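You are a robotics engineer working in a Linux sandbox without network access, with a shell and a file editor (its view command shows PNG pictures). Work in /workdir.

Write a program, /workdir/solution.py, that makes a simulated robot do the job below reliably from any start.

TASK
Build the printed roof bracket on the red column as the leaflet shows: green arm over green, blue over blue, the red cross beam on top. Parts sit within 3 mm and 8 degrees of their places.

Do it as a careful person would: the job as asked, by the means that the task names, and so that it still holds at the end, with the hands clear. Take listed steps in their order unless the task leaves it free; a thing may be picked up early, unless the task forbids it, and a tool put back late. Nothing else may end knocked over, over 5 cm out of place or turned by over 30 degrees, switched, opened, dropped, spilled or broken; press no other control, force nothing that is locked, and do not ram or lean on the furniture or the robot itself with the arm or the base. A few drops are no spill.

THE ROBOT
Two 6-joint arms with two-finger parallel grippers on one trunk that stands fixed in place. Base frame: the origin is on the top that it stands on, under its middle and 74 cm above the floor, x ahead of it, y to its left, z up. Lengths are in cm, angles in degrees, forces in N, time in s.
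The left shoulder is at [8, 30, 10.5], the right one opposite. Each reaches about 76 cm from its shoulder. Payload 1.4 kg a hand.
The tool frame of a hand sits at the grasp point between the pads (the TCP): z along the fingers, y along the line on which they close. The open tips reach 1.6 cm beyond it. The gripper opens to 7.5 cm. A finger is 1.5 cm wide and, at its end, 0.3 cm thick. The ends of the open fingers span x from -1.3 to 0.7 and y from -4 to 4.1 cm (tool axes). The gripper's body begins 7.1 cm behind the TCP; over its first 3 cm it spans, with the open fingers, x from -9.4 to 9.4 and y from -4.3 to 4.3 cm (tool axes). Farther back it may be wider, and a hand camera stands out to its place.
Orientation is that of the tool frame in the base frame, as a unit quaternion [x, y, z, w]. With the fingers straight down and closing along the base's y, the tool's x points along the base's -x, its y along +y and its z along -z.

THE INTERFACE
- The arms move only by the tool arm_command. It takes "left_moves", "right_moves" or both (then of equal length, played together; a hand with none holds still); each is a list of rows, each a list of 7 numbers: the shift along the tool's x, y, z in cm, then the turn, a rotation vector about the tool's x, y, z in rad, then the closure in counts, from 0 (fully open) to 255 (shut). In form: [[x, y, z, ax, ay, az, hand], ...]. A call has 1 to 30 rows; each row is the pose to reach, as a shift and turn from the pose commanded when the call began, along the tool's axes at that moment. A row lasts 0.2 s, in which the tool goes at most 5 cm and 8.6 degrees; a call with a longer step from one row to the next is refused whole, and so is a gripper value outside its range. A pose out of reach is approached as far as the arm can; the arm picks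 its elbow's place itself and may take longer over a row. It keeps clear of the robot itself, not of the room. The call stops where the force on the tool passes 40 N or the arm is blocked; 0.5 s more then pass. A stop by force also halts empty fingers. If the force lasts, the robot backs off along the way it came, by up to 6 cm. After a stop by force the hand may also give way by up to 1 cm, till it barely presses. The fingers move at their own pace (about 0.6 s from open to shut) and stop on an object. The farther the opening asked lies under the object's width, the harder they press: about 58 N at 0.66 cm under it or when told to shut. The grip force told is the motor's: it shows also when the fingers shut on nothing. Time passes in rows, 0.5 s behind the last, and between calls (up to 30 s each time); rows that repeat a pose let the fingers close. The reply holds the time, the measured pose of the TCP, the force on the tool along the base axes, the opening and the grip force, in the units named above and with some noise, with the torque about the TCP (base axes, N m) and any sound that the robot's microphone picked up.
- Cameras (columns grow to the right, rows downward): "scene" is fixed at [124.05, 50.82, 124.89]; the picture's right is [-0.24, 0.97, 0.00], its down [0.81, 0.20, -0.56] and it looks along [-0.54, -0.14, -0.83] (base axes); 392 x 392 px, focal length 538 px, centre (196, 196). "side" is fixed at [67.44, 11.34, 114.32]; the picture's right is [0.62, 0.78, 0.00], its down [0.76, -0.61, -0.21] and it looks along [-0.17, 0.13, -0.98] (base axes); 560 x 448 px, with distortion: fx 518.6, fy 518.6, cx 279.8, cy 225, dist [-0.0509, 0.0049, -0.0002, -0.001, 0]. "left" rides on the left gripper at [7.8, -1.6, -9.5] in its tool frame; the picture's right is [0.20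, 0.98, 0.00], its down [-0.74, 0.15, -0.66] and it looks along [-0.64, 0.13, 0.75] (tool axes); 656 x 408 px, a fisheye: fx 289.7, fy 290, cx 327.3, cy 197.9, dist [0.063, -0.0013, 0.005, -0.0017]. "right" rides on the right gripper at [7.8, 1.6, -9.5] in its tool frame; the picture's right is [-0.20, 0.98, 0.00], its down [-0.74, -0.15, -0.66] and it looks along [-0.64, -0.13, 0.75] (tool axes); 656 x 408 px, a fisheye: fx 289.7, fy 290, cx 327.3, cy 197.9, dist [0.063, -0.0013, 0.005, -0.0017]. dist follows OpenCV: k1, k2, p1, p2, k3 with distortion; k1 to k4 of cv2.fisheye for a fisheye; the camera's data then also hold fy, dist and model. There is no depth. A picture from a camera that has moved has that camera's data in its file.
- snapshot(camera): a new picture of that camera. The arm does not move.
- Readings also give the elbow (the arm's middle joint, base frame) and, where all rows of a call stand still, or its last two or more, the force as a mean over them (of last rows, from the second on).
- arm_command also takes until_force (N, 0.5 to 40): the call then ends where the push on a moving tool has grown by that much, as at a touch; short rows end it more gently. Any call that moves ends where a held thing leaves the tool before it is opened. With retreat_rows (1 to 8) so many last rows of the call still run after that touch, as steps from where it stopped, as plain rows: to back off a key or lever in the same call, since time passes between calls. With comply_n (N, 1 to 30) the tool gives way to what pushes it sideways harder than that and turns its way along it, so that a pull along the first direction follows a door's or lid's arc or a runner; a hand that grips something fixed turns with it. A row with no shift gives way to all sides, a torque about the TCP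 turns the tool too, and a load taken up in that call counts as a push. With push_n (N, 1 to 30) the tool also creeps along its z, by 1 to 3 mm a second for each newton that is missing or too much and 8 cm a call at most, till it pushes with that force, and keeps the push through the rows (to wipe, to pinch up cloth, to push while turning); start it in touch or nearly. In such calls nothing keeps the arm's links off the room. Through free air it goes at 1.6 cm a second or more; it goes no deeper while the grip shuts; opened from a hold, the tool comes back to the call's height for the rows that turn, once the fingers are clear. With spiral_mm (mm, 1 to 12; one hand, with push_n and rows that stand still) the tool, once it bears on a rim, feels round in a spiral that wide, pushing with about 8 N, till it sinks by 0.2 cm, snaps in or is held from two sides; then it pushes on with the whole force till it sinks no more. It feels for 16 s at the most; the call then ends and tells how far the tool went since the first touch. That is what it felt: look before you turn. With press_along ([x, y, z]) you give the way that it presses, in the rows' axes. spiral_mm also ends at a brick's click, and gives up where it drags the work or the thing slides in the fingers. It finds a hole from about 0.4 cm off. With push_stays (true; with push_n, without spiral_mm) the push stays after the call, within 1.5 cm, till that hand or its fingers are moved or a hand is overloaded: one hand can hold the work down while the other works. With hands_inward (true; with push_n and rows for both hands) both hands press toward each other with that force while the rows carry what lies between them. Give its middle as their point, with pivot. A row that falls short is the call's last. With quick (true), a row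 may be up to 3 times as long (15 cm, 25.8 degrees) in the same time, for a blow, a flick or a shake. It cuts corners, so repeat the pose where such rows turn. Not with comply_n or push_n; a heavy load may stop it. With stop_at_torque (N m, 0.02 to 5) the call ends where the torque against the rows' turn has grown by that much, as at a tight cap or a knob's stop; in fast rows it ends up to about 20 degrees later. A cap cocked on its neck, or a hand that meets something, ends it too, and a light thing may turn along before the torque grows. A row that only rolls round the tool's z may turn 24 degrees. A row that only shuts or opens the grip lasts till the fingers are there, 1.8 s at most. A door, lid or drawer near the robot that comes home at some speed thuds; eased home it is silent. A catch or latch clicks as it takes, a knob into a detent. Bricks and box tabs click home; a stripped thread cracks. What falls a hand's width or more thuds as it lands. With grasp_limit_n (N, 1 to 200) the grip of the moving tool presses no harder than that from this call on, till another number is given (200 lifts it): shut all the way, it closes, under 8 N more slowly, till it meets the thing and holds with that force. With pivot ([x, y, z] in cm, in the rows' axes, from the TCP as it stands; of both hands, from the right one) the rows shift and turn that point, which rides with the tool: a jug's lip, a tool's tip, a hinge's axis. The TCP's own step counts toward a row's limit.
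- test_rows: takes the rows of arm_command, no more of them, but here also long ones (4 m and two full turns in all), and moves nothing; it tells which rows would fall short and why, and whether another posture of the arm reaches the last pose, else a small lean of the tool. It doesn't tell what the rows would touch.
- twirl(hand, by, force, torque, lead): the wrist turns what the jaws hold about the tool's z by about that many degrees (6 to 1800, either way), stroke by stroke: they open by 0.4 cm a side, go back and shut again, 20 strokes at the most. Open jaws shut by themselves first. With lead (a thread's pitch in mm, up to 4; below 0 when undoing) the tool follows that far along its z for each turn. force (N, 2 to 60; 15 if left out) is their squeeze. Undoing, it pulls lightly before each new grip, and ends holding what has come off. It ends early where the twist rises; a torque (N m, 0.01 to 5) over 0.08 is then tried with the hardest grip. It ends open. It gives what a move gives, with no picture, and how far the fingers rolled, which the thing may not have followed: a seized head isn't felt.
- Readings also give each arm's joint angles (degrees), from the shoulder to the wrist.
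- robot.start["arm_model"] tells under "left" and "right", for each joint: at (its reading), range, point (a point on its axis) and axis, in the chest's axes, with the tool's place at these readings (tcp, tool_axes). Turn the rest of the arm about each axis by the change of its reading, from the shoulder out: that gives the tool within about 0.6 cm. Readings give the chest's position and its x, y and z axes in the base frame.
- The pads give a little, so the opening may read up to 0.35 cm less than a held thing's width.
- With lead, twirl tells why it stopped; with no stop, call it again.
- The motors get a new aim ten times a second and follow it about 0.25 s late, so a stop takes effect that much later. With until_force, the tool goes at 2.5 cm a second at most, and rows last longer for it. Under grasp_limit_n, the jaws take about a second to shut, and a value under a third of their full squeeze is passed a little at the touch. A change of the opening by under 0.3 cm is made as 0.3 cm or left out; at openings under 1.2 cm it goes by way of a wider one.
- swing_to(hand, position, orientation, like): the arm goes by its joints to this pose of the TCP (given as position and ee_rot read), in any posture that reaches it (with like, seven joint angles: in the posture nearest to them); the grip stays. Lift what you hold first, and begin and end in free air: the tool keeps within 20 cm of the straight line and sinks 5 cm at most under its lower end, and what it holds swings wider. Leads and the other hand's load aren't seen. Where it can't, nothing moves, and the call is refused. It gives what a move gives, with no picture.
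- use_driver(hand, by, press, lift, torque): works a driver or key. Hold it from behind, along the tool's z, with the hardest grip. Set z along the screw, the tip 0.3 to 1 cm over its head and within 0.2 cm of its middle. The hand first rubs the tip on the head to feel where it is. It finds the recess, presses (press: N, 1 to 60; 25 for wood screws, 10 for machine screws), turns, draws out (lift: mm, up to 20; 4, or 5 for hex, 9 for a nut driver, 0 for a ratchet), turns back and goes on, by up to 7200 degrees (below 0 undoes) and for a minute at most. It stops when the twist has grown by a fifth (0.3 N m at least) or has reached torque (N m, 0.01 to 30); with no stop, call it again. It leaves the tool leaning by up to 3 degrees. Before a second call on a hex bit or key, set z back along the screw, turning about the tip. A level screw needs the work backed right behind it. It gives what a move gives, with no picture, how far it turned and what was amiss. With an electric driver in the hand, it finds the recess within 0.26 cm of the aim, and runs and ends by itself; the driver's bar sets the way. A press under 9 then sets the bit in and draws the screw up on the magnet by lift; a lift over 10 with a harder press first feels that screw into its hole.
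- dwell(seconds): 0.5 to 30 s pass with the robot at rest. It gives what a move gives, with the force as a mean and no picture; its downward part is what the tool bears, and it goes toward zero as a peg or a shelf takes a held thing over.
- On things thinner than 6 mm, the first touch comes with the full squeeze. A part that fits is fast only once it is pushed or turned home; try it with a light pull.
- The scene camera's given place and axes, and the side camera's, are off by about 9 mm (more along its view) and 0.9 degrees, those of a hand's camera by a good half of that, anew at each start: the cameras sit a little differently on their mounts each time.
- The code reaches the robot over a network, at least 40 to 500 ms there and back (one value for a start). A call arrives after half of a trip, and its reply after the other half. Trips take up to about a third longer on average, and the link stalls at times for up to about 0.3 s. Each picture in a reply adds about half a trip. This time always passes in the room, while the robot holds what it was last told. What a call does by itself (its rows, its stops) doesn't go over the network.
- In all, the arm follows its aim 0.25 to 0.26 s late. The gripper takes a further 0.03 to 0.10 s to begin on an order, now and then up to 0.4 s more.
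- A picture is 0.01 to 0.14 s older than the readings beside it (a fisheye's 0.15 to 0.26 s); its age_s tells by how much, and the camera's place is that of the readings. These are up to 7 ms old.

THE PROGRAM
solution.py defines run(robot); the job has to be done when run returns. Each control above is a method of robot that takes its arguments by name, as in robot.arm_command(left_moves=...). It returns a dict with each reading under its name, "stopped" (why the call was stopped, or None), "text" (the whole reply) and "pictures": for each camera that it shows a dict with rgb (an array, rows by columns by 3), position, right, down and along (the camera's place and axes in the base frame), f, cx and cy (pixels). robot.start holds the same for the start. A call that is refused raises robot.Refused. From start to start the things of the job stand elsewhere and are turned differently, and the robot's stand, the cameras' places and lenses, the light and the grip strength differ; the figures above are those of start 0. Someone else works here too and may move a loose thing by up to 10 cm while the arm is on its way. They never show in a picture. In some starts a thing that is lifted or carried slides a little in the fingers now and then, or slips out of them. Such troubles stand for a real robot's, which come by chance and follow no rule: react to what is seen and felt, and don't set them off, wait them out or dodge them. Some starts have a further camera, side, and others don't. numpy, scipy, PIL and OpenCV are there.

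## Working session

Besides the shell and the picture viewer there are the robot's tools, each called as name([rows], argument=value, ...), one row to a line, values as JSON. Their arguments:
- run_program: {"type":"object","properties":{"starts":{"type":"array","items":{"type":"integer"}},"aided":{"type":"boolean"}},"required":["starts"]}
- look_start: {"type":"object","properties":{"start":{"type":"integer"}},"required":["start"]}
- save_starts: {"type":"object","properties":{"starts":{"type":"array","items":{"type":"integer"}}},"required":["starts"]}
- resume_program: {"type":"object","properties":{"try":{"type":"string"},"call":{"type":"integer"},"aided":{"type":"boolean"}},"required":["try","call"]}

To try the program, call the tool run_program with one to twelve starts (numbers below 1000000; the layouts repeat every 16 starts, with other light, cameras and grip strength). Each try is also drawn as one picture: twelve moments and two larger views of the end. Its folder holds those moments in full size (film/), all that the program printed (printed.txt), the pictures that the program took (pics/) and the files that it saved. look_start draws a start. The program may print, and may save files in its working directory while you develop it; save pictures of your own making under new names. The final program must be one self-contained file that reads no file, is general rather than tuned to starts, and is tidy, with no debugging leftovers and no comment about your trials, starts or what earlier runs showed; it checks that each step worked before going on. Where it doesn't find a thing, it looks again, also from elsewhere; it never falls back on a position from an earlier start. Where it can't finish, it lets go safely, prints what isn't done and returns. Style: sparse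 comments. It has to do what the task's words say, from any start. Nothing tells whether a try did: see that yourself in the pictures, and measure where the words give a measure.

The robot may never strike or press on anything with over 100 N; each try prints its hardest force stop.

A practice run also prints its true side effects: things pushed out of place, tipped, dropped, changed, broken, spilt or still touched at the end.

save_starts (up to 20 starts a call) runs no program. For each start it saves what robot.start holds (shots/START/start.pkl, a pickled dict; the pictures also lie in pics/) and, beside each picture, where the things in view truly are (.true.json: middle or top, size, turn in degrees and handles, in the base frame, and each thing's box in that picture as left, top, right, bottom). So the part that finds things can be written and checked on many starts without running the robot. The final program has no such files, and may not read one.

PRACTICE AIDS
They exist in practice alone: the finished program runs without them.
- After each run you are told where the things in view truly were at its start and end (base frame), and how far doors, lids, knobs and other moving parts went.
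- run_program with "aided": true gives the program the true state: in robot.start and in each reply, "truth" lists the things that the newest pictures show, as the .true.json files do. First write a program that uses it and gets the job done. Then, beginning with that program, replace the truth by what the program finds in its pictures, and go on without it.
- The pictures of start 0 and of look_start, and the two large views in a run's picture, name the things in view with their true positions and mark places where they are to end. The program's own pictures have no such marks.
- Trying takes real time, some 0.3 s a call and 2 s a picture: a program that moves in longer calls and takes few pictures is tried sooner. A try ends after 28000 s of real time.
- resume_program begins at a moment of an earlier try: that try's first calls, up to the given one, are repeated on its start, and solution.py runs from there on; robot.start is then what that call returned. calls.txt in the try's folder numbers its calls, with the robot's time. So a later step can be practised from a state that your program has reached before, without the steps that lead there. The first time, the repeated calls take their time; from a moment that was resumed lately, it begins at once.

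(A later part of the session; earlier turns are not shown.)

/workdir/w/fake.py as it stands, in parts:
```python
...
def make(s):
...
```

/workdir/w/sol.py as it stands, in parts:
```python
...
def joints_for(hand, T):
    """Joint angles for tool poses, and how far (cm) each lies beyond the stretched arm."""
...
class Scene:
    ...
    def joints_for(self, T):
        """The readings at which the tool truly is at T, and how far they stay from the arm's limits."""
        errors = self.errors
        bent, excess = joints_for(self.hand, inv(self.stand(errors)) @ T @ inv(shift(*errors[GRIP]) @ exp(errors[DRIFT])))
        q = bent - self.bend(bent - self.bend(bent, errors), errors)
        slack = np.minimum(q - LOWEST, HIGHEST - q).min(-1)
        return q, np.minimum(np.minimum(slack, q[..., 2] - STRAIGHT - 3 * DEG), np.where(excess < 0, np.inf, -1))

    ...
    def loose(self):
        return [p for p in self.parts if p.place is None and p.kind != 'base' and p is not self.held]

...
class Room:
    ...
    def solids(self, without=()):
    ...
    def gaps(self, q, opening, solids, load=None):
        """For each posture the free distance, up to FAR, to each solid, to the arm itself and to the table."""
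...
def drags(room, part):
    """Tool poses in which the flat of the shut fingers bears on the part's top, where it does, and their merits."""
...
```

```bash
cd /workdir; cat s/d_room.py
```

```text
# ---------------------------------------------------------------- keeping clear

def balls(radius, xs, ys, zs):
    return np.pad(box(xs, ys, zs), ((0, 0), (0, 1)), constant_values=radius)


def finger_balls():
    rows = [balls(1.5, np.linspace(-8.2, -.3, 7), [1.3], [-5.6])]
    for z in (1.45, 1.1, .7, .25, -.3, -1, -1.8, -2.7, -3.6):
        front, back, inner, outer = (np.interp(-z, -FINGER_SECTIONS[:, 0], FINGER_SECTIONS[:, k]) for k in (1, 2, 3, 4))
        r = (outer - inner) / 2
        rows.append(balls(r, np.linspace(front - r, back + r, 4 if z > .5 else 6), [inner + r], [z]))
    return np.vstack(rows)


# The arm as balls (x, y, z, radius) in the frames of its links, and one finger.
LINK_BALLS = [np.vstack([balls(3.3, [0], [0], np.arange(8, 24, 1.5)), balls(4, [0], [0], [UPPER])]),
              balls(3.5, np.linspace(5, FORE, 10), [0], [FORE_RISE]),
              balls(3.6, [0, 3, 6], [0], [-WRIST, -3.5]),
              np.vstack([balls(1.8, np.linspace(-8, -.5, 5), np.linspace(-2.9, 2.9, 4), [-8.6]),
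                         balls(3.3, [-4.4], [0], [-11.5, -14, -16.6]), balls(1.5, [1.5, 3.5], [0], [-10.3])])]
CAMERA_BALLS = np.array([[8.4, 1.7, -10.3, 1.9], [5.8, 1.2, -10.3, 1.5]])
FINGER_BALLS = finger_balls()
FAR = 3.
TOWER = np.array([0, -5, 68, 86, 0, 0]) * DEG
Solid = namedtuple('Solid', 'shape T padding', defaults=[0.])
Load = namedtuple('Load', 'kind T')


def within_limits(q):
    return np.clip(q, np.maximum(LOWEST + DEG, (-9, -9, STRAIGHT + 10 * DEG, -9, -9, -9)), HIGHEST - DEG)


def solids_of(kind, T, padding=0.):
    return [Solid(shape, T, padding) for shape in SHAPES[kind]]


class Room:
    """Tells how far the arm and its load stay from everything else, and finds ways through."""

    def __init__(self, scene, idle_hand, idle_q):
        self.scene, self.random = scene, np.random.default_rng(0)
        self.hand_balls = np.vstack([LINK_BALLS[3], CAMERA_BALLS * (1, np.sign(scene.mount[1, 3]), 1, 1)])
        idle = np.vstack([apply(T, b[:, :3]) for T, b in zip(links(idle_hand, idle_q), LINK_BALLS)]
                         + [FOOT[idle_hand], links(idle_hand, idle_q)[3][:3, 3]])
        foot = shift(*FOOT[scene.hand][:2])
        pieces = [(idle[:, None] + box((-6, 6), (-5, 5), (-4, 4))).reshape(-1, 3),
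                  discs((4.6, 0), (4.6, 9), sides=12), discs((4.6, 9), (5.3, 20), (5.3, 90), sides=12),
                  apply(foot, box((-4.5, 4.5), (-10.5, 10.5), (0, 1.5))), apply(foot, discs((4.5, 0), (4.5, 7), sides=8))]
        self.robot = [Solid(Shape(OTHER, [piece], step=9), np.eye(4)) for piece in pieces]
        self.stray_base = Shape(OTHER, [discs((19, 0), (19, 2.2), (12, 8.3), sides=12)], step=9)
        self.stray_part = Shape(OTHER, [discs((19, 0), (19, 2.5), sides=12)], step=9)

    def solids(self, without=()):
        scene = self.scene
        solids = self.robot + [s for p in scene.parts if p is not scene.held and p not in without
                               for s in solids_of(p.kind, p.T)]
        if scene.leaflet is not None:
            solids.append(Solid(LEAFLET, scene.leaflet, .5))
        return solids + [Solid(self.stray_base if kind == 'base' else self.stray_part, shift(*scene.last_seen[kind][:2]))
                         for kind in scene.missing() if kind in scene.last_seen and (kind == 'base' or not scene.held)]

    def gaps(self, q, opening, solids, load=None):
        """For each posture the free distance, up to FAR, to each solid, to the arm itself and to the table."""
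        frames = self.scene.links(q)
        half = np.broadcast_to(opening, len(q)) / 2
        groups = list(zip(frames, LINK_BALLS[:3] + [self.hand_balls]))
        groups += [(frames[3] @ shift(y=side * half), FINGER_BALLS * (1, side, 1, 1)) for side in (-1, 1)]
        if load:
            shape = SHAPES[load.kind][0]
            groups.append((frames[3] @ load.T, np.pad(shape.points[::8], ((0, 0), (0, 1)), constant_values=.1)))
        free = np.full((len(q), len(solids) + 2), FAR)
        limits = np.array([(c.min(0), c.max(0)) for s in solids for c in [apply(s.T, s.shape.corners)]]).reshape(-1, 2, 3)
        for k, (frame, spheres) in enumerate(groups):
            P, r = apply(frame, spheres[:, :3]), spheres[:, 3]
            reach = r.max() + FAR
            near = ((P.min(1)[:, None] - reach < limits[:, 1]) & (P.max(1)[:, None] + reach > limits[:, 0])).all(2)
            for i in np.flatnonzero(near.any(0)):
                rows = np.flatnonzero(near[:, i])
                n, m = np.nonzero(norm(P[rows] - np.clip(P[rows], *limits[i]), axis=2) < r + FAR)
                shape, T, padding = solids[i]
                np.minimum.at(free[:, i], rows[n], shape.distance(apply(inv(T), P[rows[n], m])) - r[m] - padding)
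            if k > 1:
                local = apply(inv(frames[0]), P)
                beside = norm(local - np.clip(local, 0, (0, 0, UPPER)), axis=2) - r - 4.5
                free[:, -2] = np.minimum(free[:, -2], beside.min(1))
            free[:, -1] = np.minimum(free[:, -1], (P[..., 2] - r).min(1))
        return free

    def apart(self, a, b):
        """A rough measure of how far the hand travels between postures."""
        weights = np.array([25, 20, 15, 12, 12, 9])
        return distance(links(self.scene.hand, a)[3], links(self.scene.hand, b)[3]) + .5 * norm((a - b) * weights, axis=-1)

    def stations(self, start, goal, count):
        random, ends = self.random, self.scene.tool(np.array([start, goal]))
        above = shift(z=np.array([1.5, 3, 5, 8, 12]))[:, None] @ ends
        moves = random.normal(size=(count, 6)) * random.uniform(.2, 1, (count, 1)) * (6, 6, 6, .3, .3, .3)
        around_ends = [shift(*m[:2], abs(m[2])) @ ends[i % 2] @ exp(m * (0, 0, 0, 1, 1, 1)) for i, m in enumerate(moves)]
        q, slack = self.scene.joints_for(np.concatenate([above.reshape(-1, 4, 4), around_ends]))
        between = start + (goal - start) * np.clip(random.uniform(-.15, 1.15, (count, 1)), 0, 1)
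        between += (TOWER - between) * (0, 1, 1, 1, 1, 0) * random.uniform(0, 1, (count, 1)) ** 1.5
        between += random.normal(size=(count, 6)) * random.uniform(0, 1, (count, 1)) * np.array([8, 8, 10, 14, 12, 12]) * DEG
        return np.vstack([q[slack > DEG], within_limits(between)])

    def thread(self, ends, clear):
        """Stations through narrow places: trees of free legs grow from both ends until they meet."""
        nodes, ways, random = ends, [[0], [1]], self.random
        for side in [0, 1] * 20:
            mine, others = ([i for i, way in enumerate(ways) if way[0] == s] for s in (side, 1 - side))
            joins = others[-3:] + list(random.choice(others, 3))
            nearby = nodes[random.choice(mine[-40:], 40)] + random.normal(size=(40, 6)) * np.array([8, 10, 14, 18, 20, 25]) * DEG
            targets = np.vstack([nodes[joins], within_limits(nearby), self.stations(*ends, 4)[-4:]])
            lengths = self.apart(targets[:, None], nodes[mine])
            origins, lengths = np.array(mine)[lengths.argmin(1)], lengths.min(1) + 1e-6
            legs, done, alive = targets - nodes[origins], np.zeros(len(targets)), np.arange(len(targets))
            while len(alive):
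                onward = np.minimum(1, done[alive] + 1.2 / lengths[alive])
                free = clear(nodes[origins[alive]] + onward[:, None] * legs[alive])
                done[alive[free]] = onward[free]
                alive = alive[free & (onward < 1)]
            for k, join in enumerate(joins):
                if done[k] == 1:
                    return nodes[ways[origins[k]][1:] + ways[join][1:]]
            grown = np.flatnonzero(done * lengths > 2)
            ways += [ways[origins[k]] + [len(ways) + n] for n, k in enumerate(grown)]
            nodes = np.vstack([nodes, nodes[origins[grown]] + .8 * done[grown, None] * legs[grown]])
        return nodes[:0]

    def route(self, start, goal, opening, load=None):
        """Straight legs in joint space, each as postures with their free distances."""
        solids, ends, table = self.solids(), np.array([start, goal]), self.scene.table
        tight = self.gaps(ends, opening, solids, load)

        def inland(q):
            return table.lookup(table.room, (self.scene.tool(q) @ load.T)[:, :3, 3]) if load else np.full(len(q), 9.)

        def check(q, extra=0.):
            free = self.gaps(q, opening, solids, load)
            away = self.apart(q[:, None], ends)[..., None]
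            needed = np.minimum(margin, (tight - .15 + margin / 15 * away).min(1))
            over_table = inland(q) >= np.minimum(5 * (margin - 1), (inland(ends) - 1 + away[..., 0] / 10).min(1))
            return (free >= needed + extra).all(1) & over_table, free.min(1)

        for count, margin in ((30, 1.8), (50, 1.8), (0, 1.8), (0, 1.3), (0, .8)):
            nodes = self.stations(start, goal, count) if count else self.thread(ends, lambda q: check(q, .1)[0])
            nodes = np.vstack([ends, nodes[check(nodes)[0]]])
            cost, legs = self.apart(nodes[:, None], nodes) + 2, {}
            for _ in range(2 * count or 400):
                before = dijkstra(cost, indices=0, return_predecessors=True)[1]
                if before[1] < 0:
                    break
                way = [1]
                while way[0]:
                    way.insert(0, before[way[0]])
                for i, j in zip(way, way[1:]):
                    if (i, j) not in legs:
                        q = np.linspace(nodes[i], nodes[j], 3 + int(cost[i, j] / 1.5))
                        clear, free = check(q)
                        if not clear.all():
                            cost[i, j] = cost[j, i] = np.inf
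                            break
                        legs[i, j] = q, free
                else:
                    return [legs[leg] for leg in zip(way, way[1:])]
        raise Setback('no free way')


# ---------------------------------------------------------------- grasps

PAD_MIDDLE = np.array([-.4, 0, .7])
PAD = np.array([[x, 0, z] for z in np.arange(1.5, -1, -.2) for x in np.arange(.4, max(-1.9, z - 2.2), -.2)])
WIDTH = {kind: 1.74 if kind == 'cross beam' else 2 * shapes[0].high[1] for kind, shapes in SHAPES.items()}
SPARE, LIFT = .8, 3.5


def span(kind, grasps):
    """How wide the part is between the fingers in each grasp."""
    widths = np.array([.8, WIDTH[kind], 2.41] if 'arm' in kind else [WIDTH[kind]] * 3)
    return widths[np.abs(grasps[..., :3, 1]).argmax(-1)]


def grasp_table(kind, frames, middle=PAD_MIDDLE, least=.6):
    """Tool poses, in the part's frame, that close along the y of the frames, and how well each holds the part."""
    poses = (np.array(frames)[:, None] @ turn(Y, np.arange(0, 360, 7.5) * DEG) @ DOWN @ shift(*-middle)).reshape(-1, 4, 4)
    pads = apply(poses @ shift(y=span(kind, poses) / 2 - .05), PAD)
    touch = SHAPES[kind][0].distance(pads.reshape(-1, 3)).reshape(len(poses), -1) < 0
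    area = touch.sum(1) * .04
    centre = (apply(poses, PAD) * touch[..., None]).sum(1) / touch.sum(1, keepdims=True).clip(1)
    merits = np.minimum(area, 2.6) / 1.3 - .15 * norm(centre[:, :2], axis=1) * (span(kind, poses) > 1)
    return poses[area > least], merits[area > least]


def usual_grasps(kind):
    half = int(SHAPES[kind][0].high[0])
    along = {'block': [0], 'cap': [-1.6, 0, 1.6]}.get(kind, np.arange(1 - half, half, 1 if half < 7 else 1.5))
    heights = {'block': (1.15, 1.4, 1.65), 'cap': (1.7, 2.1)}.get(kind, (1.25, 1.55, 1.85))
    return grasp_table(kind, [side @ shift(x, 0, z) for side in QUARTER[:1 + (kind == 'block')] for x in along for z in heights])


def tumbled_grasps(kind):
    """Grasps of a part that lies otherwise than upright. An arm on its side can only be set upright by a peg."""
    if 'arm' not in kind:
        across, heights = ((-.7, -.35, 0, .35, .7), (.6, .9, 1.3)) if kind == 'block' else ((-1.6, 0, 1.6), (1.2, 1.7, 2.1))
        return grasp_table(kind, [side @ shift(x, 0, z) for side in QUARTER[:1 + (kind == 'block')] for x in across for z in heights])
    peg = SHAPES[kind][0].high[0] - PEG_INSET
    body = grasp_table(kind, [shift(x, y, 1.2) @ turn(X, angle) for x in (-2.8, 2.8)
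                              for y, angle in ((-.4, np.pi / 2), (.4, np.pi / 2), (0, 0))])
    pegs = grasp_table(kind, [shift(x, y, z) @ QUARTER[1] for x in (-peg, peg) for y in (-.36, -.18, 0, .18, .36)
                              for z in (2.95, 3.02, 3.1)], np.array([0, 0, 1.6]), .15)
    return np.concatenate([body[0], pegs[0]]), np.r_[body[1], 12 * np.minimum(pegs[1] - .3, 0)]


GRASPS = {kind: usual_grasps(kind) for kind in SHAPES if kind != 'base'}
TUMBLED_GRASPS = {kind: GRASPS[kind] if kind == 'cross beam' else tumbled_grasps(kind) for kind in GRASPS}


def grasps_at(kind, T):
    return (GRASPS if T[2, 2] > .8 else TUMBLED_GRASPS)[kind]


def twins(kind):
    return np.array(QUARTER[::4 // FOLDS[kind]])


def spare_for(skew):
    return SPARE + 1.8 * abs(skew)


def skewed(kind, grasps, angle):
    """Grasps of an upright part with one finger higher than the other. The closing fingers tip the part to suit."""
    frames = shift(z=1.5) @ turn(Z, np.arctan2(-grasps[:, 0, 1], grasps[:, 1, 1]))
    rise = (WIDTH[kind] + spare_for(angle)) / 2 * abs(np.sin(angle))
    return shift(z=rise) @ frames @ turn(X, angle) @ inv(frames) @ grasps


def rate(room, kind, T, grasps, solids, ease=0., spare=SPARE):
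    """How well each grasp suits the part at this pose (-inf: not at all), and the turn of the part that suits best."""
    tools = T @ twins(kind)[:, None] @ grasps
    score = np.full(tools.shape[:2], -np.inf)
    index = np.argwhere(tools[..., 2, 2] < -.4)
    lifted = shift(z=np.linspace(0, LIFT, 4))[:, None] @ tools[tuple(index.T)]
    q, slack = room.scene.joints_for(lifted)
    slack = slack.min(0) / DEG
    alive, free = np.flatnonzero(slack > 2 - 10 * ease), np.full(len(index), FAR)
    widths = span(kind, grasps)[index[:, 1]]
    for postures in q:
        if len(alive):
            gaps = room.gaps(postures[alive], widths[alive] + spare, solids + solids_of(kind, T)) + ease
            gaps[:, -3] += .25 * (widths[alive] < 1)
            free[alive] = np.minimum(free[alive], np.delete(gaps, (-3, -1), 1).min(1))
            alive = alive[(gaps.min(1) > .2) & (gaps[:, -3] > .3) & (gaps[:, -1] > .28)]
    lean = np.arcsin(-lifted[0, alive, 2, 0]) / (45 * DEG)
    score[tuple(index[alive].T)] = (np.minimum(free[alive], 1.2) + np.minimum(slack[alive] / 8, 1)
                                    - .6 * (lean - .1) ** 2 - 2.2)
    return score.max(0), twins(kind)[score.argmax(0)]


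SHUT_TIPS = np.array([[x, side * np.interp(z, (-2, 0, 1.6), (1., .53, .2)), z] for side in (-1, 1)
                      for z in np.arange(1.6, -1.5, -.25) for x in np.linspace(.5, max(-3.5, z - 2.1), 9)])
PRESS, IDLE = .8, 1


def pushed(part, move):
    """The part's pose after a flat face has pushed it along."""
    flush = (np.arctan2(move[1], move[0]) - heading(part.T) + np.pi / 4) % (np.pi / 2) - np.pi / 4
    return shift(*part.centre() + move) @ turn(Z, flush) @ shift(*-part.centre()) @ part.T


def drags(room, part):
    """Tool poses in which the flat of the shut fingers bears on the part's top, where it does, and their merits."""
    scene, centre, shape = room.scene, part.centre(), part.shapes[0]
    out = centre - FOOT[scene.hand]
    frame = shift(*centre[:2], apply(part.T, shape.corners)[:, 2].max()) @ turn(Z, np.arctan2(out[1], out[0]))
    ahead, aside, swing, pitch, roll = np.array(list(itertools.product(
        np.arange(.8, 4.4, .5), np.arange(-1.5, 1.6, .5), (-24, -12, 0, 12, 24), range(38, 75, 4),
        (-110, -100, -90, -80, -70, 70, 80, 90, 100, 110)))).T
    tools = (frame @ shift(ahead, aside) @ turn(Z, swing * DEG) @ turn(Y, -pitch * DEG) @ DOWN @ turn(Z, roll * DEG)
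             @ shift(z=-1.6))
    slack = scene.joints_for(tools)[1]
    keep = room.random.permutation(np.flatnonzero(slack > 0))[:4000]
    tools, sky = tools[keep], apply(inv(part.T), centre[None] + (0, 0, 1000))[0]
    sight = apply(inv(part.T) @ tools, SHUT_TIPS) - sky
    drops = shape.cast(sky, unit(sight).reshape(-1, 3)).reshape(sight.shape[:2]) - norm(sight, axis=2)
    first, drop = drops.argmin(1), np.minimum(drops.min(1), 9)
    tools = shift(z=-drop) @ tools
    touch = (apply(tools, SHUT_TIPS[first, None])[:, 0] - centre) * (1, 1, 0)
    slack = scene.joints_for(shift(z=np.array([[-PRESS], [0], [2.5]])) @ tools)[1].min(0) / DEG
    on_flat = 1.6 - SHUT_TIPS[first, 2]
    # The part can't tip sideways if the flat is close above it on both sides of its middle.
    across, close = apply(inv(frame) @ tools, SHUT_TIPS)[..., 1], drops < drop[:, None] + .35
    cover = np.minimum(np.where(close, across, -3).max(1), np.where(close, -across, -3).max(1))
    merits = (.8 * np.minimum(on_flat, .8) + .4 * np.minimum(on_flat, 2) + 1.2 * np.minimum(cover, 1.3)
              - .01 * np.abs(np.abs(roll[keep]) - 90) - .015 * pitch[keep] + .05 * np.minimum(slack, 10))
    usable = (drop < 9) & (norm(touch, axis=1) > .7) & (slack > 0)
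    return tools[usable], touch[usable], merits[usable]
```

```bash
cd /workdir; cat s/f_hand.py; cat w/plan_view.py; cat w/u3.py; cat w/fakeall.sh
```

```text
# ---------------------------------------------------------------- looking, picking and putting

NEVER = -np.inf
SURVEY = [(0, 0), (-30, 0), (-55, -90), (-20, -90), (20, -90), (55, -90), (30, 0), (55, 90), (20, 90), (-20, 90), (-55, 90)]


def working_hand(robot):
    """The hand on whose side the parts lie."""
    picture = robot.start['pictures']['scene']
    for _ in range(3):
        top = TopView(View(picture, white_balance(picture)), camera_pose(picture), [], (35, 0), 80)
        found = top.find(lambda p: min(norm(p[:2] - foot[:2]) for foot in FOOT.values()) < 82 and p[0] > -8)
        if found:
            return 'left' if np.median([T[1, 3] for _, T in found]) > 0 else 'right'
        picture = robot.snapshot(camera='scene')['pictures']['scene']


def tower(swivel, roll):
    return TOWER + np.array([swivel, 0, 0, 0, 0, roll]) * DEG


class Handler:
    def __init__(self, robot, hand):
        start, idle = robot.start, 'right' if hand == 'left' else 'left'
        self.arm = Arm(robot, hand)
        self.scene = Scene(hand, inv(read_pose(start, hand)) @ camera_pose(start['pictures'][hand]))
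        self.room = Room(self.scene, idle, read_joints(start, idle))
        self.gain, self.view, self.seen = None, None, {}

    def look(self, **options):
        picture = self.arm.snapshot()
        if self.gain is None:
            self.gain = white_balance(picture)
        self.view = View(picture, self.gain)
        self.seen = self.scene.observe(self.view, self.arm.q, self.arm.gap, **options)

    def shows(self, part, least=.45):
        fitting, count = self.seen.get(part, (0, 0))
        return fitting > least and count >= 15

    def tool(self):
        return self.scene.tool(self.arm.q)

    def width(self):
        """How wide the held part is between the fingers."""
        return span(self.scene.held.kind, inv(self.scene.held.T))

    def slipped(self):
        return self.arm.gap < self.width() - .55

    def go(self, q):
        arm, held = self.arm, self.scene.held
        if not arm.in_step:
            arm.get_in_step()
        arm.travel(self.room.route(arm.q, q, arm.gap, held and Load(held.kind, held.T)))

    def glide(self, T, pace=.8, gain=0.):
        """Takes the tool straight to the pose."""
        start = self.scene.tool(self.arm.wanted)
        twist = log(inv(start) @ T)
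        q, slack = self.scene.joints_for(np.array([start @ exp(twist * s) for s in np.linspace(0, 1, 9)]))
        if slack[1:].min() < -1.5 * DEG:
            raise Setback('out of reach')
        self.arm.glide(q, pace, gain)

    def rise(self, height):
        """Goes straight up, as far as the arm reaches."""
        arm = self.arm
        q, slack = self.scene.joints_for(shift(z=np.linspace(0, height, 13)[1:]) @ self.scene.tool(arm.wanted))
        count = np.cumprod(slack > min(slack[0], 0) - .5 * DEG).sum()
        if count:
            arm.glide(np.vstack([arm.wanted, q[:count]]), .8)

    def home_in(self, T, frame, span, tolerance, tries=6):
        """Corrects the tool until what lies within `span` of the frame is where it should be."""
        for attempt in range(tries + 1):
            error = log(self.tool() @ inv(T))[3:], (self.tool() @ inv(T) @ frame - frame)[:3, 3]
            aside = norm(error[1][:2]) + span * abs(error[0][2])
            if attempt == tries or (aside < tolerance and abs(error[1][2]) + span * norm(error[0][:2]) < 4 * tolerance):
                return aside
            self.arm.nudge(self.scene.joints_for(T)[0])

    def headroom(self, T, opening, part, load=None):
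        """How high the tool can rise straight from this pose."""
        lifts = np.arange(LIFT, 6.6, .5)
        q, slack = self.scene.joints_for(shift(z=lifts) @ T)
        free = self.room.gaps(q, opening, self.room.solids([part]), load).min(1)
        clear = np.cumprod((slack > 1.5 * DEG) & (free > min(free[0], 1.5) - .05))
        return lifts[max(0, clear.sum() - 1)]

    def sights(self, kind, tools, grasps, points):
        """The share of the points that the camera sees past the fingers and the part, in each grasp."""
        mount = self.scene.mount
        P = apply(inv(tools @ mount), points)
        hand = [Body(shape, inv(mount) @ shift(y=side * WIDTH[kind] / 2), None) for side, shape in FINGERS.items()]
        free = [trace(hand + [Body(PALM, inv(mount), None), Body(SHAPES[kind][0], inv(grasp @ mount), None)], rays)[1] < 0
                for grasp, rays in zip(grasps, unit(P))]
        return (free & (self.view.sample(self.view.valid, P) > 0)).mean(1)

    def survey(self):
        arm, scene, views = self.arm, self.scene, []
        first = arm.q, arm.gap

        def swing(q):
            arm.travel([(np.linspace(arm.q, q, 40), np.full(40, FAR))])

        swing(tower(arm.q[0] / DEG, 0))
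        arm.get_in_step()
        for i, posture in enumerate(SURVEY):
            arm.closure = 190 if i == 1 else 0
            swing(tower(*posture))
            self.look(fingers=i < 3)
            views.append((self.view, arm.q))
        scene.observe(View(arm.robot.start['pictures'][arm.hand], self.gain), *first)
        scene.table = Map(scene, views)
        leaflet, score = scene.table.find_leaflet()
        if score > 35:
            scene.leaflet = leaflet @ shift(y=-.4)

    def viewpoints(self, target, distances):
        """Postures, well clear of everything, from which the hand's camera looks at the target; farther off if need be."""
        random, scene, held, found = self.room.random, self.scene, self.scene.held, np.zeros((0, 6))
        for farther in (0, 0, 5, 10, 15, 20, 25):
            angles = random.uniform((-180, -10, -20), (180, 55, 20), (400, 3)) * DEG
            tools = turn(Z, angles[:, 0]) @ turn(Y, -angles[:, 1]) @ turn(X, angles[:, 2]) @ DOWN
            # A load hides the middle of the picture.
            aims = unit(random.normal(size=(400, 3)) * (.5, .4, 0) * bool(held) + (0, 0, 1))
            cameras = tools @ scene.mount
            sight = (cameras[:, :3, :3] * aims[:, None]).sum(2)
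            eyes = target - sight * (random.uniform(*distances, (400, 1)) + farther)
            tools = shift(*(eyes - cameras[:, :3, 3]).T) @ tools
            q, slack = scene.joints_for(tools)
            usable = (slack > 3 * DEG) & (sight[:, 2] < -.35)
            if held and usable.any():
                grasps = [inv(held.T)] * usable.sum()
                usable[usable] = self.sights(held.kind, tools[usable], grasps, target + box((-2, 2), (-2, 2), (-1, 1))) == 1
            q = q[usable]
            free = self.room.gaps(q, 7.5, self.room.solids(), held and Load(held.kind, held.T)).min(1)
            found = np.vstack([found, q[free > FAR - .3]])
            if len(found) >= 15:
                break
        return found

    def inspect(self, target, count, distances=(22, 30), done=lambda: False):
        """Looks at a point from sides that differ as much as they can."""
        postures, used = self.viewpoints(target, distances), [self.arm.q]
        for _ in range(count if len(postures) else 0):
            eyes = self.scene.camera(postures)
            novelty = distance(eyes[:, None], self.scene.camera(np.array(used))).min(1)
            used.append(postures[(np.minimum(novelty, 22) - .08 * self.room.apart(postures, self.arm.q)).argmax()])
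            self.go(used[-1])
            if self.arm.gap < 5 and not self.scene.held:
                self.arm.open(7.5)
            self.look()
            if done():
                return

    def silhouette(self, kind):
        scene, arm = self.scene, self.arm
        return Silhouette(self.view, scene.camera(arm.q), scene.bodies(arm.q, arm.gap), SHAPES[kind][-1].colour)

    def examine(self, kind, point):
        """Looks at a patch of the part's colour from several sides, to make out how it lies."""
        scene, looks, silhouettes = self.scene, [], []

        def note():
            looks.append((self.view, self.arm.q, self.arm.gap))
            silhouettes.append(self.silhouette(kind))

        self.inspect(point, 4, (18, 29), note)
        return kind not in scene.missing() or scene.adopt(kind, likely_poses(kind, silhouettes, point, self.room.random), looks)

    def expect(self, part, T):
        """Checks that a part that may have tumbled lies as it should."""
        scene = self.scene
        scene.dropped.add(part.kind)
        scene.reset(part, *lying(T))
        part.lead = 0
        self.look()
        if part in scene.parts and not self.shows(part, .7):
            scene.forget(part)

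    def hover_over(self, part, T, opening):
        """Goes to above the tool pose and makes sure that the part still lies there."""
        planned, lift = part.T, self.headroom(T, opening, part)
        if self.arm.gap > opening + .5:
            self.arm.open(opening)
        self.go(self.scene.joints_for(shift(z=lift) @ T)[0])
        self.arm.open(opening)
        self.look(fingers=True)
        self.confirm(part, planned)
        return lift

    def confirm(self, part, planned):
        if not self.shows(part, .35):
            raise Lost(part)
        moved = log(inv(planned) @ part.T)
        if norm(moved[:3]) > 1.5 or norm(moved[3:]) > 12 * DEG:
            raise Setback(f'the {part.kind} lies otherwise than thought')

    def pick(self, part, grasp, least=SPARE):
        arm, scene, room, kind = self.arm, self.scene, self.room, part.kind
        width = span(kind, grasp)

        def tool(lift):
            return shift(z=lift) @ part.T @ shift(z=np.minimum(lift, .3) * (width < 1)) @ grasp

        q = scene.joints_for(tool(np.array([0, 1.2, 2.4])))[0]
        spare = next((s for s in (1.8, 1.5, 1.2) if s > least and width + s <= 7.5
                      and room.gaps(q, width + s, room.solids([part]))[:, :-1].min() > s / 2.5), least)
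        lift = self.hover_over(part, tool(0), width + spare)
        if rate(room, kind, part.T, grasp[None], room.solids([part]), .12, least)[0][0] == NEVER:
            raise Setback(f'no room for the fingers at the {kind}')
        self.glide(tool(3))
        self.home_in(tool(3), tool(3), 2, .1, 3)
        self.glide(tool(1.5), .5)
        self.glide(tool(.4), .5, gain=1)
        planned = part.T
        self.look(search=False)
        self.confirm(part, planned)
        self.glide(tool(0), .5, gain=1)
        self.home_in(tool(0), tool(0), 2, .06, 3)
        if distance(self.tool(), tool(0)) > .45:
            raise Setback(f'the fingers did not get round the {kind}')
        q = arm.q
        arm.shut()
        if abs(arm.gap - width + .1) > .35:
            arm.open(width + spare)
            raise Lost(part)
        scene.take(part, q)
        self.rise(lift)

    def drag(self, part, contact, pull):
        """Draws the part nearer under the shut fingers. They come down on the move, or they would tip it back."""
        grasp = inv(part.T) @ contact
        self.hover_over(part, contact, .3)
        self.arm.shut()
        contact = part.T @ grasp
        self.glide(shift(z=1.6) @ contact)
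        self.glide(shift(z=.8) @ contact, .4, gain=1)
        planned = part.T
        self.look(search=False)
        self.confirm(part, planned)
        contact = part.T @ grasp
        self.home_in(shift(z=.35) @ contact, contact, 0, .07, 5)
        self.glide(shift(*unit(pull[:2]), -PRESS) @ contact, .4)
        self.glide(shift(*pull[:2], -PRESS) @ contact, .5)
        self.rise(PRESS + 5)
        self.expect(part, shift(*(pull - .5 * unit(pull))) @ part.T)

    def sweep(self, part, T, grasp, stroke):
        """Lowers the held stick to T, behind the part, and pushes the part along with its side."""
        scene, stick, planned = self.scene, self.scene.held, part.T
        self.go(scene.joints_for(shift(z=LIFT) @ T @ grasp)[0])
        if not self.watch_load():
            raise Awkward(stick)
        if part not in scene.parts or distance(part.T, planned) > .8:
            raise Setback(f'the {part.kind} lies otherwise than thought')
        self.glide(self.holding(T, 1.2))
        self.glide(self.holding(T), .4, gain=1)
        self.glide(self.holding(shift(*stroke) @ T), .5)
        self.rise(LIFT)
        scene.reset(part, *lying(pushed(part, stroke - IDLE * unit(stroke))))
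        part.lead = 0
        self.inspect(part.centre(), 1)

    def watch_load(self):
        """Looks, and takes note if the part has slid in the fingers."""
        part = self.scene.held
        if self.slipped():
            raise Setback('the fingers are empty')
        self.scene.loosen(part, (.04, .01, .04), (.2, .5, .2))
        self.look(search=False)
        return self.shows(part)

    def tipped(self):
        """How far the end of any built arm has risen, as it does when something bears on its other end."""
        scene = self.scene
        arms = [p for p in scene.parts if p.place is not None and 'arm' in p.kind]
        if not arms:
            return 0.
        free = {p: (p.T, spread(p.T, (.15, .15, .3), (4, 4, 1))) for p in scene.parts if p.place}
        fit = scene.fit(View(self.arm.snapshot(), self.gain), self.arm.q, self.arm.gap, free, {'finger'})
        rises = [1. if share(fit, p) < .35 else (apply(fit.poses[p], ends) - apply(p.T, ends))[:, 2].max()
                 for p in arms for ends in [box(np.array([-1, 1]) * p.shapes[0].high[0], [0], [1.2])]
                 if fit.expected.get(p, 0) >= 30 and self.seen[p][0] > .7]
        return max(rises, default=0.)

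    def wiggle(self, frame):
        """Eases off, and comes down again in small circles."""
        wanted, angles = self.scene.tool(self.arm.wanted), np.arange(1, 31) * np.pi / 4
        size = np.interp(angles, (0, 6, 16, angles[-1]), (.1, .22, .2, 0))
        eased = (self.tool() - wanted)[2, 3] * np.interp(angles, (0, 5, 17), (1, .8, 0))
        moves = (shift(z=eased) @ frame @ shift(size * np.cos(angles), size * np.sin(angles))
                 @ turn(Z, 5 * DEG * size * np.sin(angles / 1.5)))
        self.arm.shake(self.scene.joints_for(moves @ inv(frame) @ wanted)[0])

    def holding(self, T, lift=0.):
        """The tool's pose when the held part, turned as it is, hangs `lift` above T."""
        part = self.scene.held
        return shift(z=lift) @ nearest_twin(part.kind, T, self.tool() @ part.T) @ inv(part.T)

    def align(self, T, lift, tolerance, tries):
        reach = max(4, .7 * self.scene.held.shapes[0].high[0])
        self.home_in(self.holding(T, lift), shift(z=lift) @ T, reach, tolerance, tries)

    def lower(self, goal, lift, watch=False):
        """Lowers the held part to `lift` above the goal, wiggling it in where it catches."""
        def caught():
            return self.tool()[2, 3] - T[2, 3] > .25 or (watch and self.tipped() > .45)

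        T = self.holding(goal, lift)
        self.glide(T, .3)
        if .1 < self.tool()[2, 3] - T[2, 3] < .4:
            self.glide(shift(z=T[2, 3] - self.tool()[2, 3]) @ T, .3)
        if caught():
            self.wiggle(T @ self.scene.held.T)
            if caught():
                raise Jammed(f'the {self.scene.held.kind} does not go in')

    def bring(self, goal, depth=0.):
        """Brings the held part close over goal(), into which it is to sink by `depth`; tells the headroom there."""
        scene, part = self.scene, self.scene.held
        kind, planned, width = part.kind, goal(), self.width()

        def tool(lift):
            return shift(z=lift) @ goal() @ twin @ inv(part.T)

        def check():
            if not self.watch_load() and depth:
                raise Awkward(part)
            if distance(goal(), planned) > 1.2:
                raise Setback('the base stands otherwise than thought')
            bracket = [p for p in scene.parts if p.kind == 'base' or p.place is not None]
            if depth and not any(map(self.shows, bracket)):
                raise Lost(bracket[0]) if len(bracket) == 1 and self.seen[bracket[0]][1] > 30 else Awkward(part)
            q, slack = scene.joints_for(tool(np.array([0, depth + .4])))
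            if slack.min() < 0 or self.room.gaps(q, width + SPARE, self.room.solids()).min() < 0:
                raise Awkward(part)

        score, (twin,) = rate(self.room, kind, planned, inv(part.T)[None], self.room.solids(), ease=.15)
        if score[0] == NEVER:
            raise Awkward(part)
        lift = self.headroom(tool(0), width + SPARE, part, Load(kind, part.T))
        self.go(scene.joints_for(tool(lift))[0])
        check()
        self.glide(tool(min(lift, depth + 1.3)))
        self.glide(tool(depth + .8), .4, gain=1)
        self.glide(tool(depth + .4), .4, gain=1)
        if depth:
            check()
        return lift

    def release(self, height):
        """Lets go of the part, which comes to rest at this height."""
        scene, part = self.scene, self.scene.held
        self.arm.open(self.width() + 1.2)
        T, scene.held = self.tool() @ part.T, None
        scene.reset(part, shift(z=height - T[2, 3]) @ T, spread(T, (.2, .2, .2), (2, 2, 2)))

    def back_off(self):
        """Rises straight out of any narrow place."""
        arm, held = self.arm, self.scene.held
        if self.room.gaps(arm.q[None], arm.gap, self.room.solids(), held and Load(held.kind, held.T)).min() < 1:
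            arm.wanted = arm.aim
            self.rise(4)
from fake import *
def top_view(b,s=7):
    sc=b.scene;im=np.full((95*s,100*s,3),255,np.uint8);f=FOOT[sc.hand]
    px=lambda P:np.c_[(P[:,0]+5)*s,(f[1]+45-P[:,1])*s].astype(np.int32)
    col={RED:(0,0,200),ORANGE:(0,120,255),YELLOW:(0,190,220),GREEN:(0,160,0),BLUE:(220,80,0),GREY:(170,170,170),OTHER:(90,90,90)}
    for r in (50,60,70): cv2.circle(im,tuple(map(int,px(f[None])[0])),r*s,(220,220,220),1)
    for so in b.room.solids()[1:]:
        for pc in so.shape.pieces: cv2.fillConvexPoly(im,cv2.convexHull(px(apply(so.T,pc))),col[so.shape.colour])
    return im
def until_fetch(b):
    def stop(i): raise Stuck('provided')
    b.fetch=stop
    try: b.build()
    except Stuck: pass
if __name__=='__main__':
    ims=[]
    for s in map(int,sys.argv[1:]):
        b=make(s);ims.append(top_view(b,5));until_fetch(b);ims.append(top_view(b,5));print(s,' '.join(b.trace))
        for p in b.scene.loose():
            if b.awkward(p):
                sol_=b.room.solids([p]);print('  ',p.kind,p.T[:2,3],'r%.1f'%b.remoteness(p),'yaw',(heading(p.T)-np.arctan2(*(p.T[:2,3]-FOOT[b.arm.hand][:2])[::-1]))//DEG,'ease %.1f'%b.ease(p,sol_),'free',np.sum(b.picks(p,[])[0]>NEVER),'pulls',len(b.pulls(p,sol_,b.free_space(p))),'handled',b.handled[p])
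    sheet(ims[::2]+ims[1::2],len(ims)//2)
from plan_view import *
for s in (8,9):
    b=make(s);until_fetch(b);p=[p for p in b.scene.loose() if b.awkward(p)][0];room,sc=b.room,b.scene
    fx=room.solids(sc.loose());tools,touch,merits=drags(room,p)
    G=room.gaps(sc.joints_for(tools)[0],0,fx);inward=unit((FOOT[sc.hand]-p.centre())*(1,1,0))
    print(s,len(tools),'clear>1',(G[:,:-2]>1).mean(0),(G[:,-2:]>.4).mean(0),'behind',np.mean(-touch@inward>.7),'leeway',b.leeway(p,inward,b.free_space(p),5),b.leeway(p,inward,np.full(sc.table.room.shape,FAR),5))
    print(len(b.pulls(p,fx,np.full(sc.table.room.shape,FAR))),[ (o.kind,b.handled[o]) for o in sc.loose() if b.handled[o]])
export OMP_NUM_THREADS=1 OPENBLAS_NUM_THREADS=1
(python fake.py 0 1 2 3 4 5 6 7 > f0.txt 2>&1 & sleep 3; python fake.py 8 9 10 11 12 13 14 15 > f1.txt 2>&1; wait); cat f0.txt f1.txt | uniq -c | cut -c5-200
```

```bash
cd /workdir/w; export OMP_NUM_THREADS=1; cat fake.py | head -120; timeout 500 python u3.py
```

```text
# kinematic stand-in (no pictures): checks planning and job logic on the true layouts
from p1 import *
class Fake:
    class Refused(Exception): pass
    def __init__(s,st): s.start=st;s.n=0;s.rows=0
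def make(s):
    sc,room,base=true_scene(s);st=pickle.load(open(f'/workdir/shots/{s}/start.pkl','rb'))
    b=Builder.__new__(Builder);b.scene,b.room,b.handled,b.seen=sc,room,Counter(),{};b.gain=None;b.jams=Counter();b.view=View(st['pictures'][sc.hand],np.ones(3,np.float32));b.setbacks=Counter();b.lane=None;b.regrip=b.doubtful=False;b.tipped=lambda:0;b.left_as_is=set()
    class A(Arm):
        def play(a,aims,**k):
            a.robot.n+=1;a.robot.rows+=len(aims)
            T=links(a.hand,np.vstack([a.aim,aims]))[3];d=log(inv(T[:-1])@T[1:])
            assert norm(d[:,:3],axis=1).max()<4.9 and norm(d[:,3:],axis=1).max()<8.5*DEG,d
            a.aim=a.q=np.array(aims[-1]);a.gap=7.5*(1-a.closure/255) if a.closure<255 else a.width
        def get_in_step(a): a.in_step=True
    b.arm=A(Fake(st),sc.hand);b.arm.width=0;b.arm.q=b.arm.aim=b.arm.wanted=tower(0,0)
    m=Map.__new__(Map);m.centre=FOOT[sc.hand][:2]+(15,0);P=grid(m.centre,m.HALF,0,m.CELL)
    sg=1 if sc.hand=='left' else -1;n=np.array([1,-sg,0])/2**.5
    edge=max(apply(p.T,p.shapes[0].corners).dot(n).max() for p in sc.parts)+3
    m.room=np.clip(edge-2-P@n,0,None);sc.table=m
    b.survey=lambda:None
    def look(**k): b.seen={p:(1,99) for p in sc.parts}
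    b.look=look;pick=b.pick
    def pk(p,g,*a): b.arm.width=span(p.kind,g)-.1;b.trace.append(sol_short(p.kind)+('~' if a and a[0]>.81 else '*' if a else ''));pick(p,g,*a)
    drag=b.drag
    def dg(p,c,pull): b.arm.width=0;b.trace.append('d%s%.0f-%.0f@%.0f/%.0f'%(sol_short(p.kind),norm(p.T[:2,3]-FOOT[sc.hand][:2]),norm(pull),np.degrees(np.arccos(np.clip(unit(pull[:2])@unit(FOOT[sc.hand][:2]-p.T[:2,3]),-1,1))),np.degrees(np.arccos(-c[2,2]))));drag(p,c,pull)
    b.drag=dg;sweep=b.sweep
    def sw(p,T,g,st): r=norm(p.T[:2,3]-FOOT[sc.hand][:2]);sweep(p,T,g,st);b.trace.append('SW%.0f>%.0f/%.0f'%(r,norm(p.T[:2,3]-FOOT[sc.hand][:2]),norm(st)))
    b.sweep=sw
    b.pick=pk;b.trace=[]
    return b
def sol_short(k): return ''.join(w[0] for w in k.split()[:2]).upper()
if __name__=='__main__':
  for s in map(int,sys.argv[1:]):
    t=time.time();b=make(s)
    try: b.build();b.withdraw()
    except (Stuck,Setback) as e: print('STUCK',e)
    print(s,' '.join(b.trace),'calls',b.arm.robot.n,'rows',b.arm.robot.rows,'t%.0f'%(time.time()-t),flush=True)
8 3780 clear>1 [1.   1.   1.   1.   1.   1.   0.99 0.  ] [1.   0.83] behind 0.753968253968254 leeway 2 5
0 [('block', 1), ('block', 1), ('block', 5), ('cross beam', 2)]
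9 3776 clear>1 [1. 1. 1. 1. 1. 1. 1. 0.] [1.   0.81] behind 0.6848516949152542 leeway 5 5
0 [('block', 1), ('block', 1), ('block', 2), ('cross beam', 3)]
```

```bash
cd /workdir/w; export OMP_NUM_THREADS=1; cat > u4.py <<'E'
from plan_view import *
b=make(9);room,sc=b.room,b.scene
p=max([p for p in sc.loose() if p.kind=='block'],key=b.remoteness)
fx=room.solids(sc.loose());print(len(fx),[(s.shape.colour,s.T[:3,3].round(1),s.padding,s.shape.high) for s in fx])
tools,touch,merits=drags(room,p)
G=room.gaps(sc.joints_for(tools)[0],0,fx);print(G.shape,np.percentile(G,[10,50,90],axis=0).round(2))
E
python u4.py; cat p1.py | head -40; grep -n "LEAFLET" ../s/*.py
```

```text
8 [(0, array([0., 0., 0.]), 0.0, array([ 56.78, -21.82,  43.21])), (0, array([0., 0., 0.]), 0.0, array([4.6, 4.6, 9. ])), (0, array([0., 0., 0.]), 0.0, array([ 5.3,  5.3, 90. ])), (0, array([0., 0., 0.]), 0.0, array([10.5, 40.5,  1.5])), (0, array([0., 0., 0.]), 0.0, array([10.5, 34.5,  7. ])), (6, array([48.1, 30.7,  0. ]), 0.0, array([7. , 7. , 2.7])), (1, array([48.1, 30.7,  0. ]), 0.0, array([2.19, 2.19, 8.25])), (6, array([36. , 48.1,  0. ]), 0.5, array([21.  , 19.3 , 26.91]))]
(2067, 10) [[ 3.    3.    3.    3.    3.    3.    1.96 -1.05  3.   -1.17]
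 [ 3.    3.    3.    3.    3.    3.    3.   -0.31  3.    0.43]
 [ 3.    3.    3.    3.    3.    3.    3.    0.22  3.    1.45]]
from load import *
def true_scene(s):
    tr=truth_of(s);base=[T for k,T in tr if k=='base'][0];h='left' if base[1,3]>0 else 'right';o='right' if h=='left' else 'left'
    st=pickle.load(open(f'/workdir/shots/{s}/start.pkl','rb'))
    sc=Scene(h,inv(read_pose(st,h))@camera_pose(st['pictures'][h]))
    for k,T in tr:
        if k=='leaflet': sc.leaflet=T@shift(y=-9.65)
        else: sc.reset(Part(k,T),*lying(T))
    return sc,Room(sc,o,read_joints(st,o)),base
if __name__=='__main__':
  print({k:g.poses.shape[:2] for k,g in GRASPS.items()})
  for s in range(16):
    t=time.time();sc,room,base=true_scene(s)
    st=lambda n,skip=None:[x for i,p in enumerate(PLACES[:n]) if i!=skip for x in solids_of(p.kind,base@p.pose)]
    fixed=room.solids(sc.loose());W=[]
    for i,p in enumerate(PLACES):
        n=7 if 3<=i<7 else 13 if 9<=i<13 else i
        W.append(rate_grasps(room,p.kind,base@p.pose,fixed+st(n,i)).max(0)+GRASPS[p.kind].merits)
    print(s,'place',' '.join('%.1f'%w.max() for w in W))
    order={p.kind:i for i,p in enumerate(PLACES)};out=[]
    for p in sorted(sc.loose(),key=lambda p:order[p.kind]):
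        r=norm(p.T[:2,3]-FOOT[sc.hand][:2])
        if p.kind=='block':
            gone=[o for o in sc.loose() if order[o.kind]<3]
            a=rate_grasps(room,p.kind,p.T,room.solids([p])).max(0);b=rate_grasps(room,p.kind,p.T,room.solids([p]+gone)+st(7)).max(0)
            c=rate_grasps(room,p.kind,p.T,room.solids([o for o in sc.loose() if o.kind!='cross beam'])+st(13)).max(0)
            out.append('b%d:%s%s%s/%d%d'%(r,*['n' if x.max()>-9 else '-' for x in(a,b,c)],sum((b+W[i]).max()>-9 for i in range(3,7)),sum((c+W[i]).max()>-9 for i in range(9,13))))
        else:
            i=order[p.kind];gone=[o for o in sc.loose() if order[o.kind]<=i]
            a=rate_grasps(room,p.kind,p.T,room.solids([p])).max(0);b=rate_grasps(room,p.kind,p.T,room.solids(gone)+st(i)).max(0)
            out.append('%s%d:%s%s/%.1f'%(''.join(w[0] for w in p.kind.split()[:2]).upper(),r,*['n' if x.max()>-9 else '-' for x in(a,b)],(b+W[i]).max()))
    print('  ',' '.join(out).replace('-inf','X'),'t%.0f'%(time.time()-t))
../s/a_geometry.py:280:LEAFLET_LEAN = turn(X, -27 * DEG)
../s/a_geometry.py:281:LEAFLET = Shape(GREY, [apply(LEAFLET_LEAN, box((-21, 21), (0, .3), (0, 30.2))), box((-21, 21), (0, 19.3), (0, .5)),
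../s/b_vision.py:266:        known = np.array([b.shape.colour == colour or b.shape is LEAFLET for b in bodies] + [False])[hit]
../s/c_scene.py:180:        return bodies if self.leaflet is None else bodies + [Body(LEAFLET, from_table @ self.leaflet, None)]
../s/c_scene.py:396:        rows = [(apply(LEAFLET_LEAN, box(along, [0], [s])), weights) for s in (.8, 7, 14, 21, 28)]
../s/d_room.py:59:            solids.append(Solid(LEAFLET, scene.leaflet, .5))
```

```bash
cd /workdir/w; export OMP_NUM_THREADS=1; time python plan_view.py 8 9 14; sed -n 275,290p ../s/a_geometry.py
```

```text
8 B* B* B* B* CB* B* B* CB SW69>64/11 SW64>60/7
   block [63.45 47.89] r60.2 yaw 125.0 ease 0.0 free 2 pulls 0 handled 1
9 B* CB* B* CB SW75>74/6 SW74>72/5 SW72>70/5 SW70>68/5 CB SW68>65/5 SW65>64/4 SW64>61/5
   block [60.6  56.73] r60.8 yaw -139.0 ease 0.0 free 1 pulls 0 handled 2
14 B* B* B* CB SW74>72/6 CB SW72>70/5 SW70>68/4 CB SW68>66/6 SW66>64/5 SW64>61/5
   block [62.27 54.2 ] r61.3 yaw -54.0 ease -0.1 free 1 pulls 0 handled 3
             Place('long blue arm', QUARTER[1] @ shift(z=12.6), 2.4, (4, 6, 7))]
          + [Place('block', QUARTER[k] @ shift(8.8, 0, 15.), .7, (7 + k % 2,)) for k in range(4)]
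          + [Place('cross beam', shift(z=16.2), .9, (9, 10, 11, 12))])

# The leaflet leans back from its lower edge, which runs along its x.
LEAFLET_LEAN = turn(X, -27 * DEG)
LEAFLET = Shape(GREY, [apply(LEAFLET_LEAN, box((-21, 21), (0, .3), (0, 30.2))), box((-21, 21), (0, 19.3), (0, .5)),
                       np.vstack([box((-16, 16), (0, 19.3), [0]), box((-16, 16), [13.5], [26.5])])], step=2)

# A finger by its sections in the tool frame: z, front x, back x, inner y, outer y in front, outer y behind.
FINGER_SECTIONS = np.array([[1.6, .54, -.5, -.08, .19, .19], [1.45, .52, -.76, -.07, .28, .28],
                            [0, .43, -2.31, .01, .55, .5], [-2, .52, -4.05, .12, 1.08, .9],
                            [-4.3, .5, -6.13, .25, 2.1, 1.6]])


def finger_shape(side):
real	1m58.895s
user	1m55.523s
sys	0m2.212s
```

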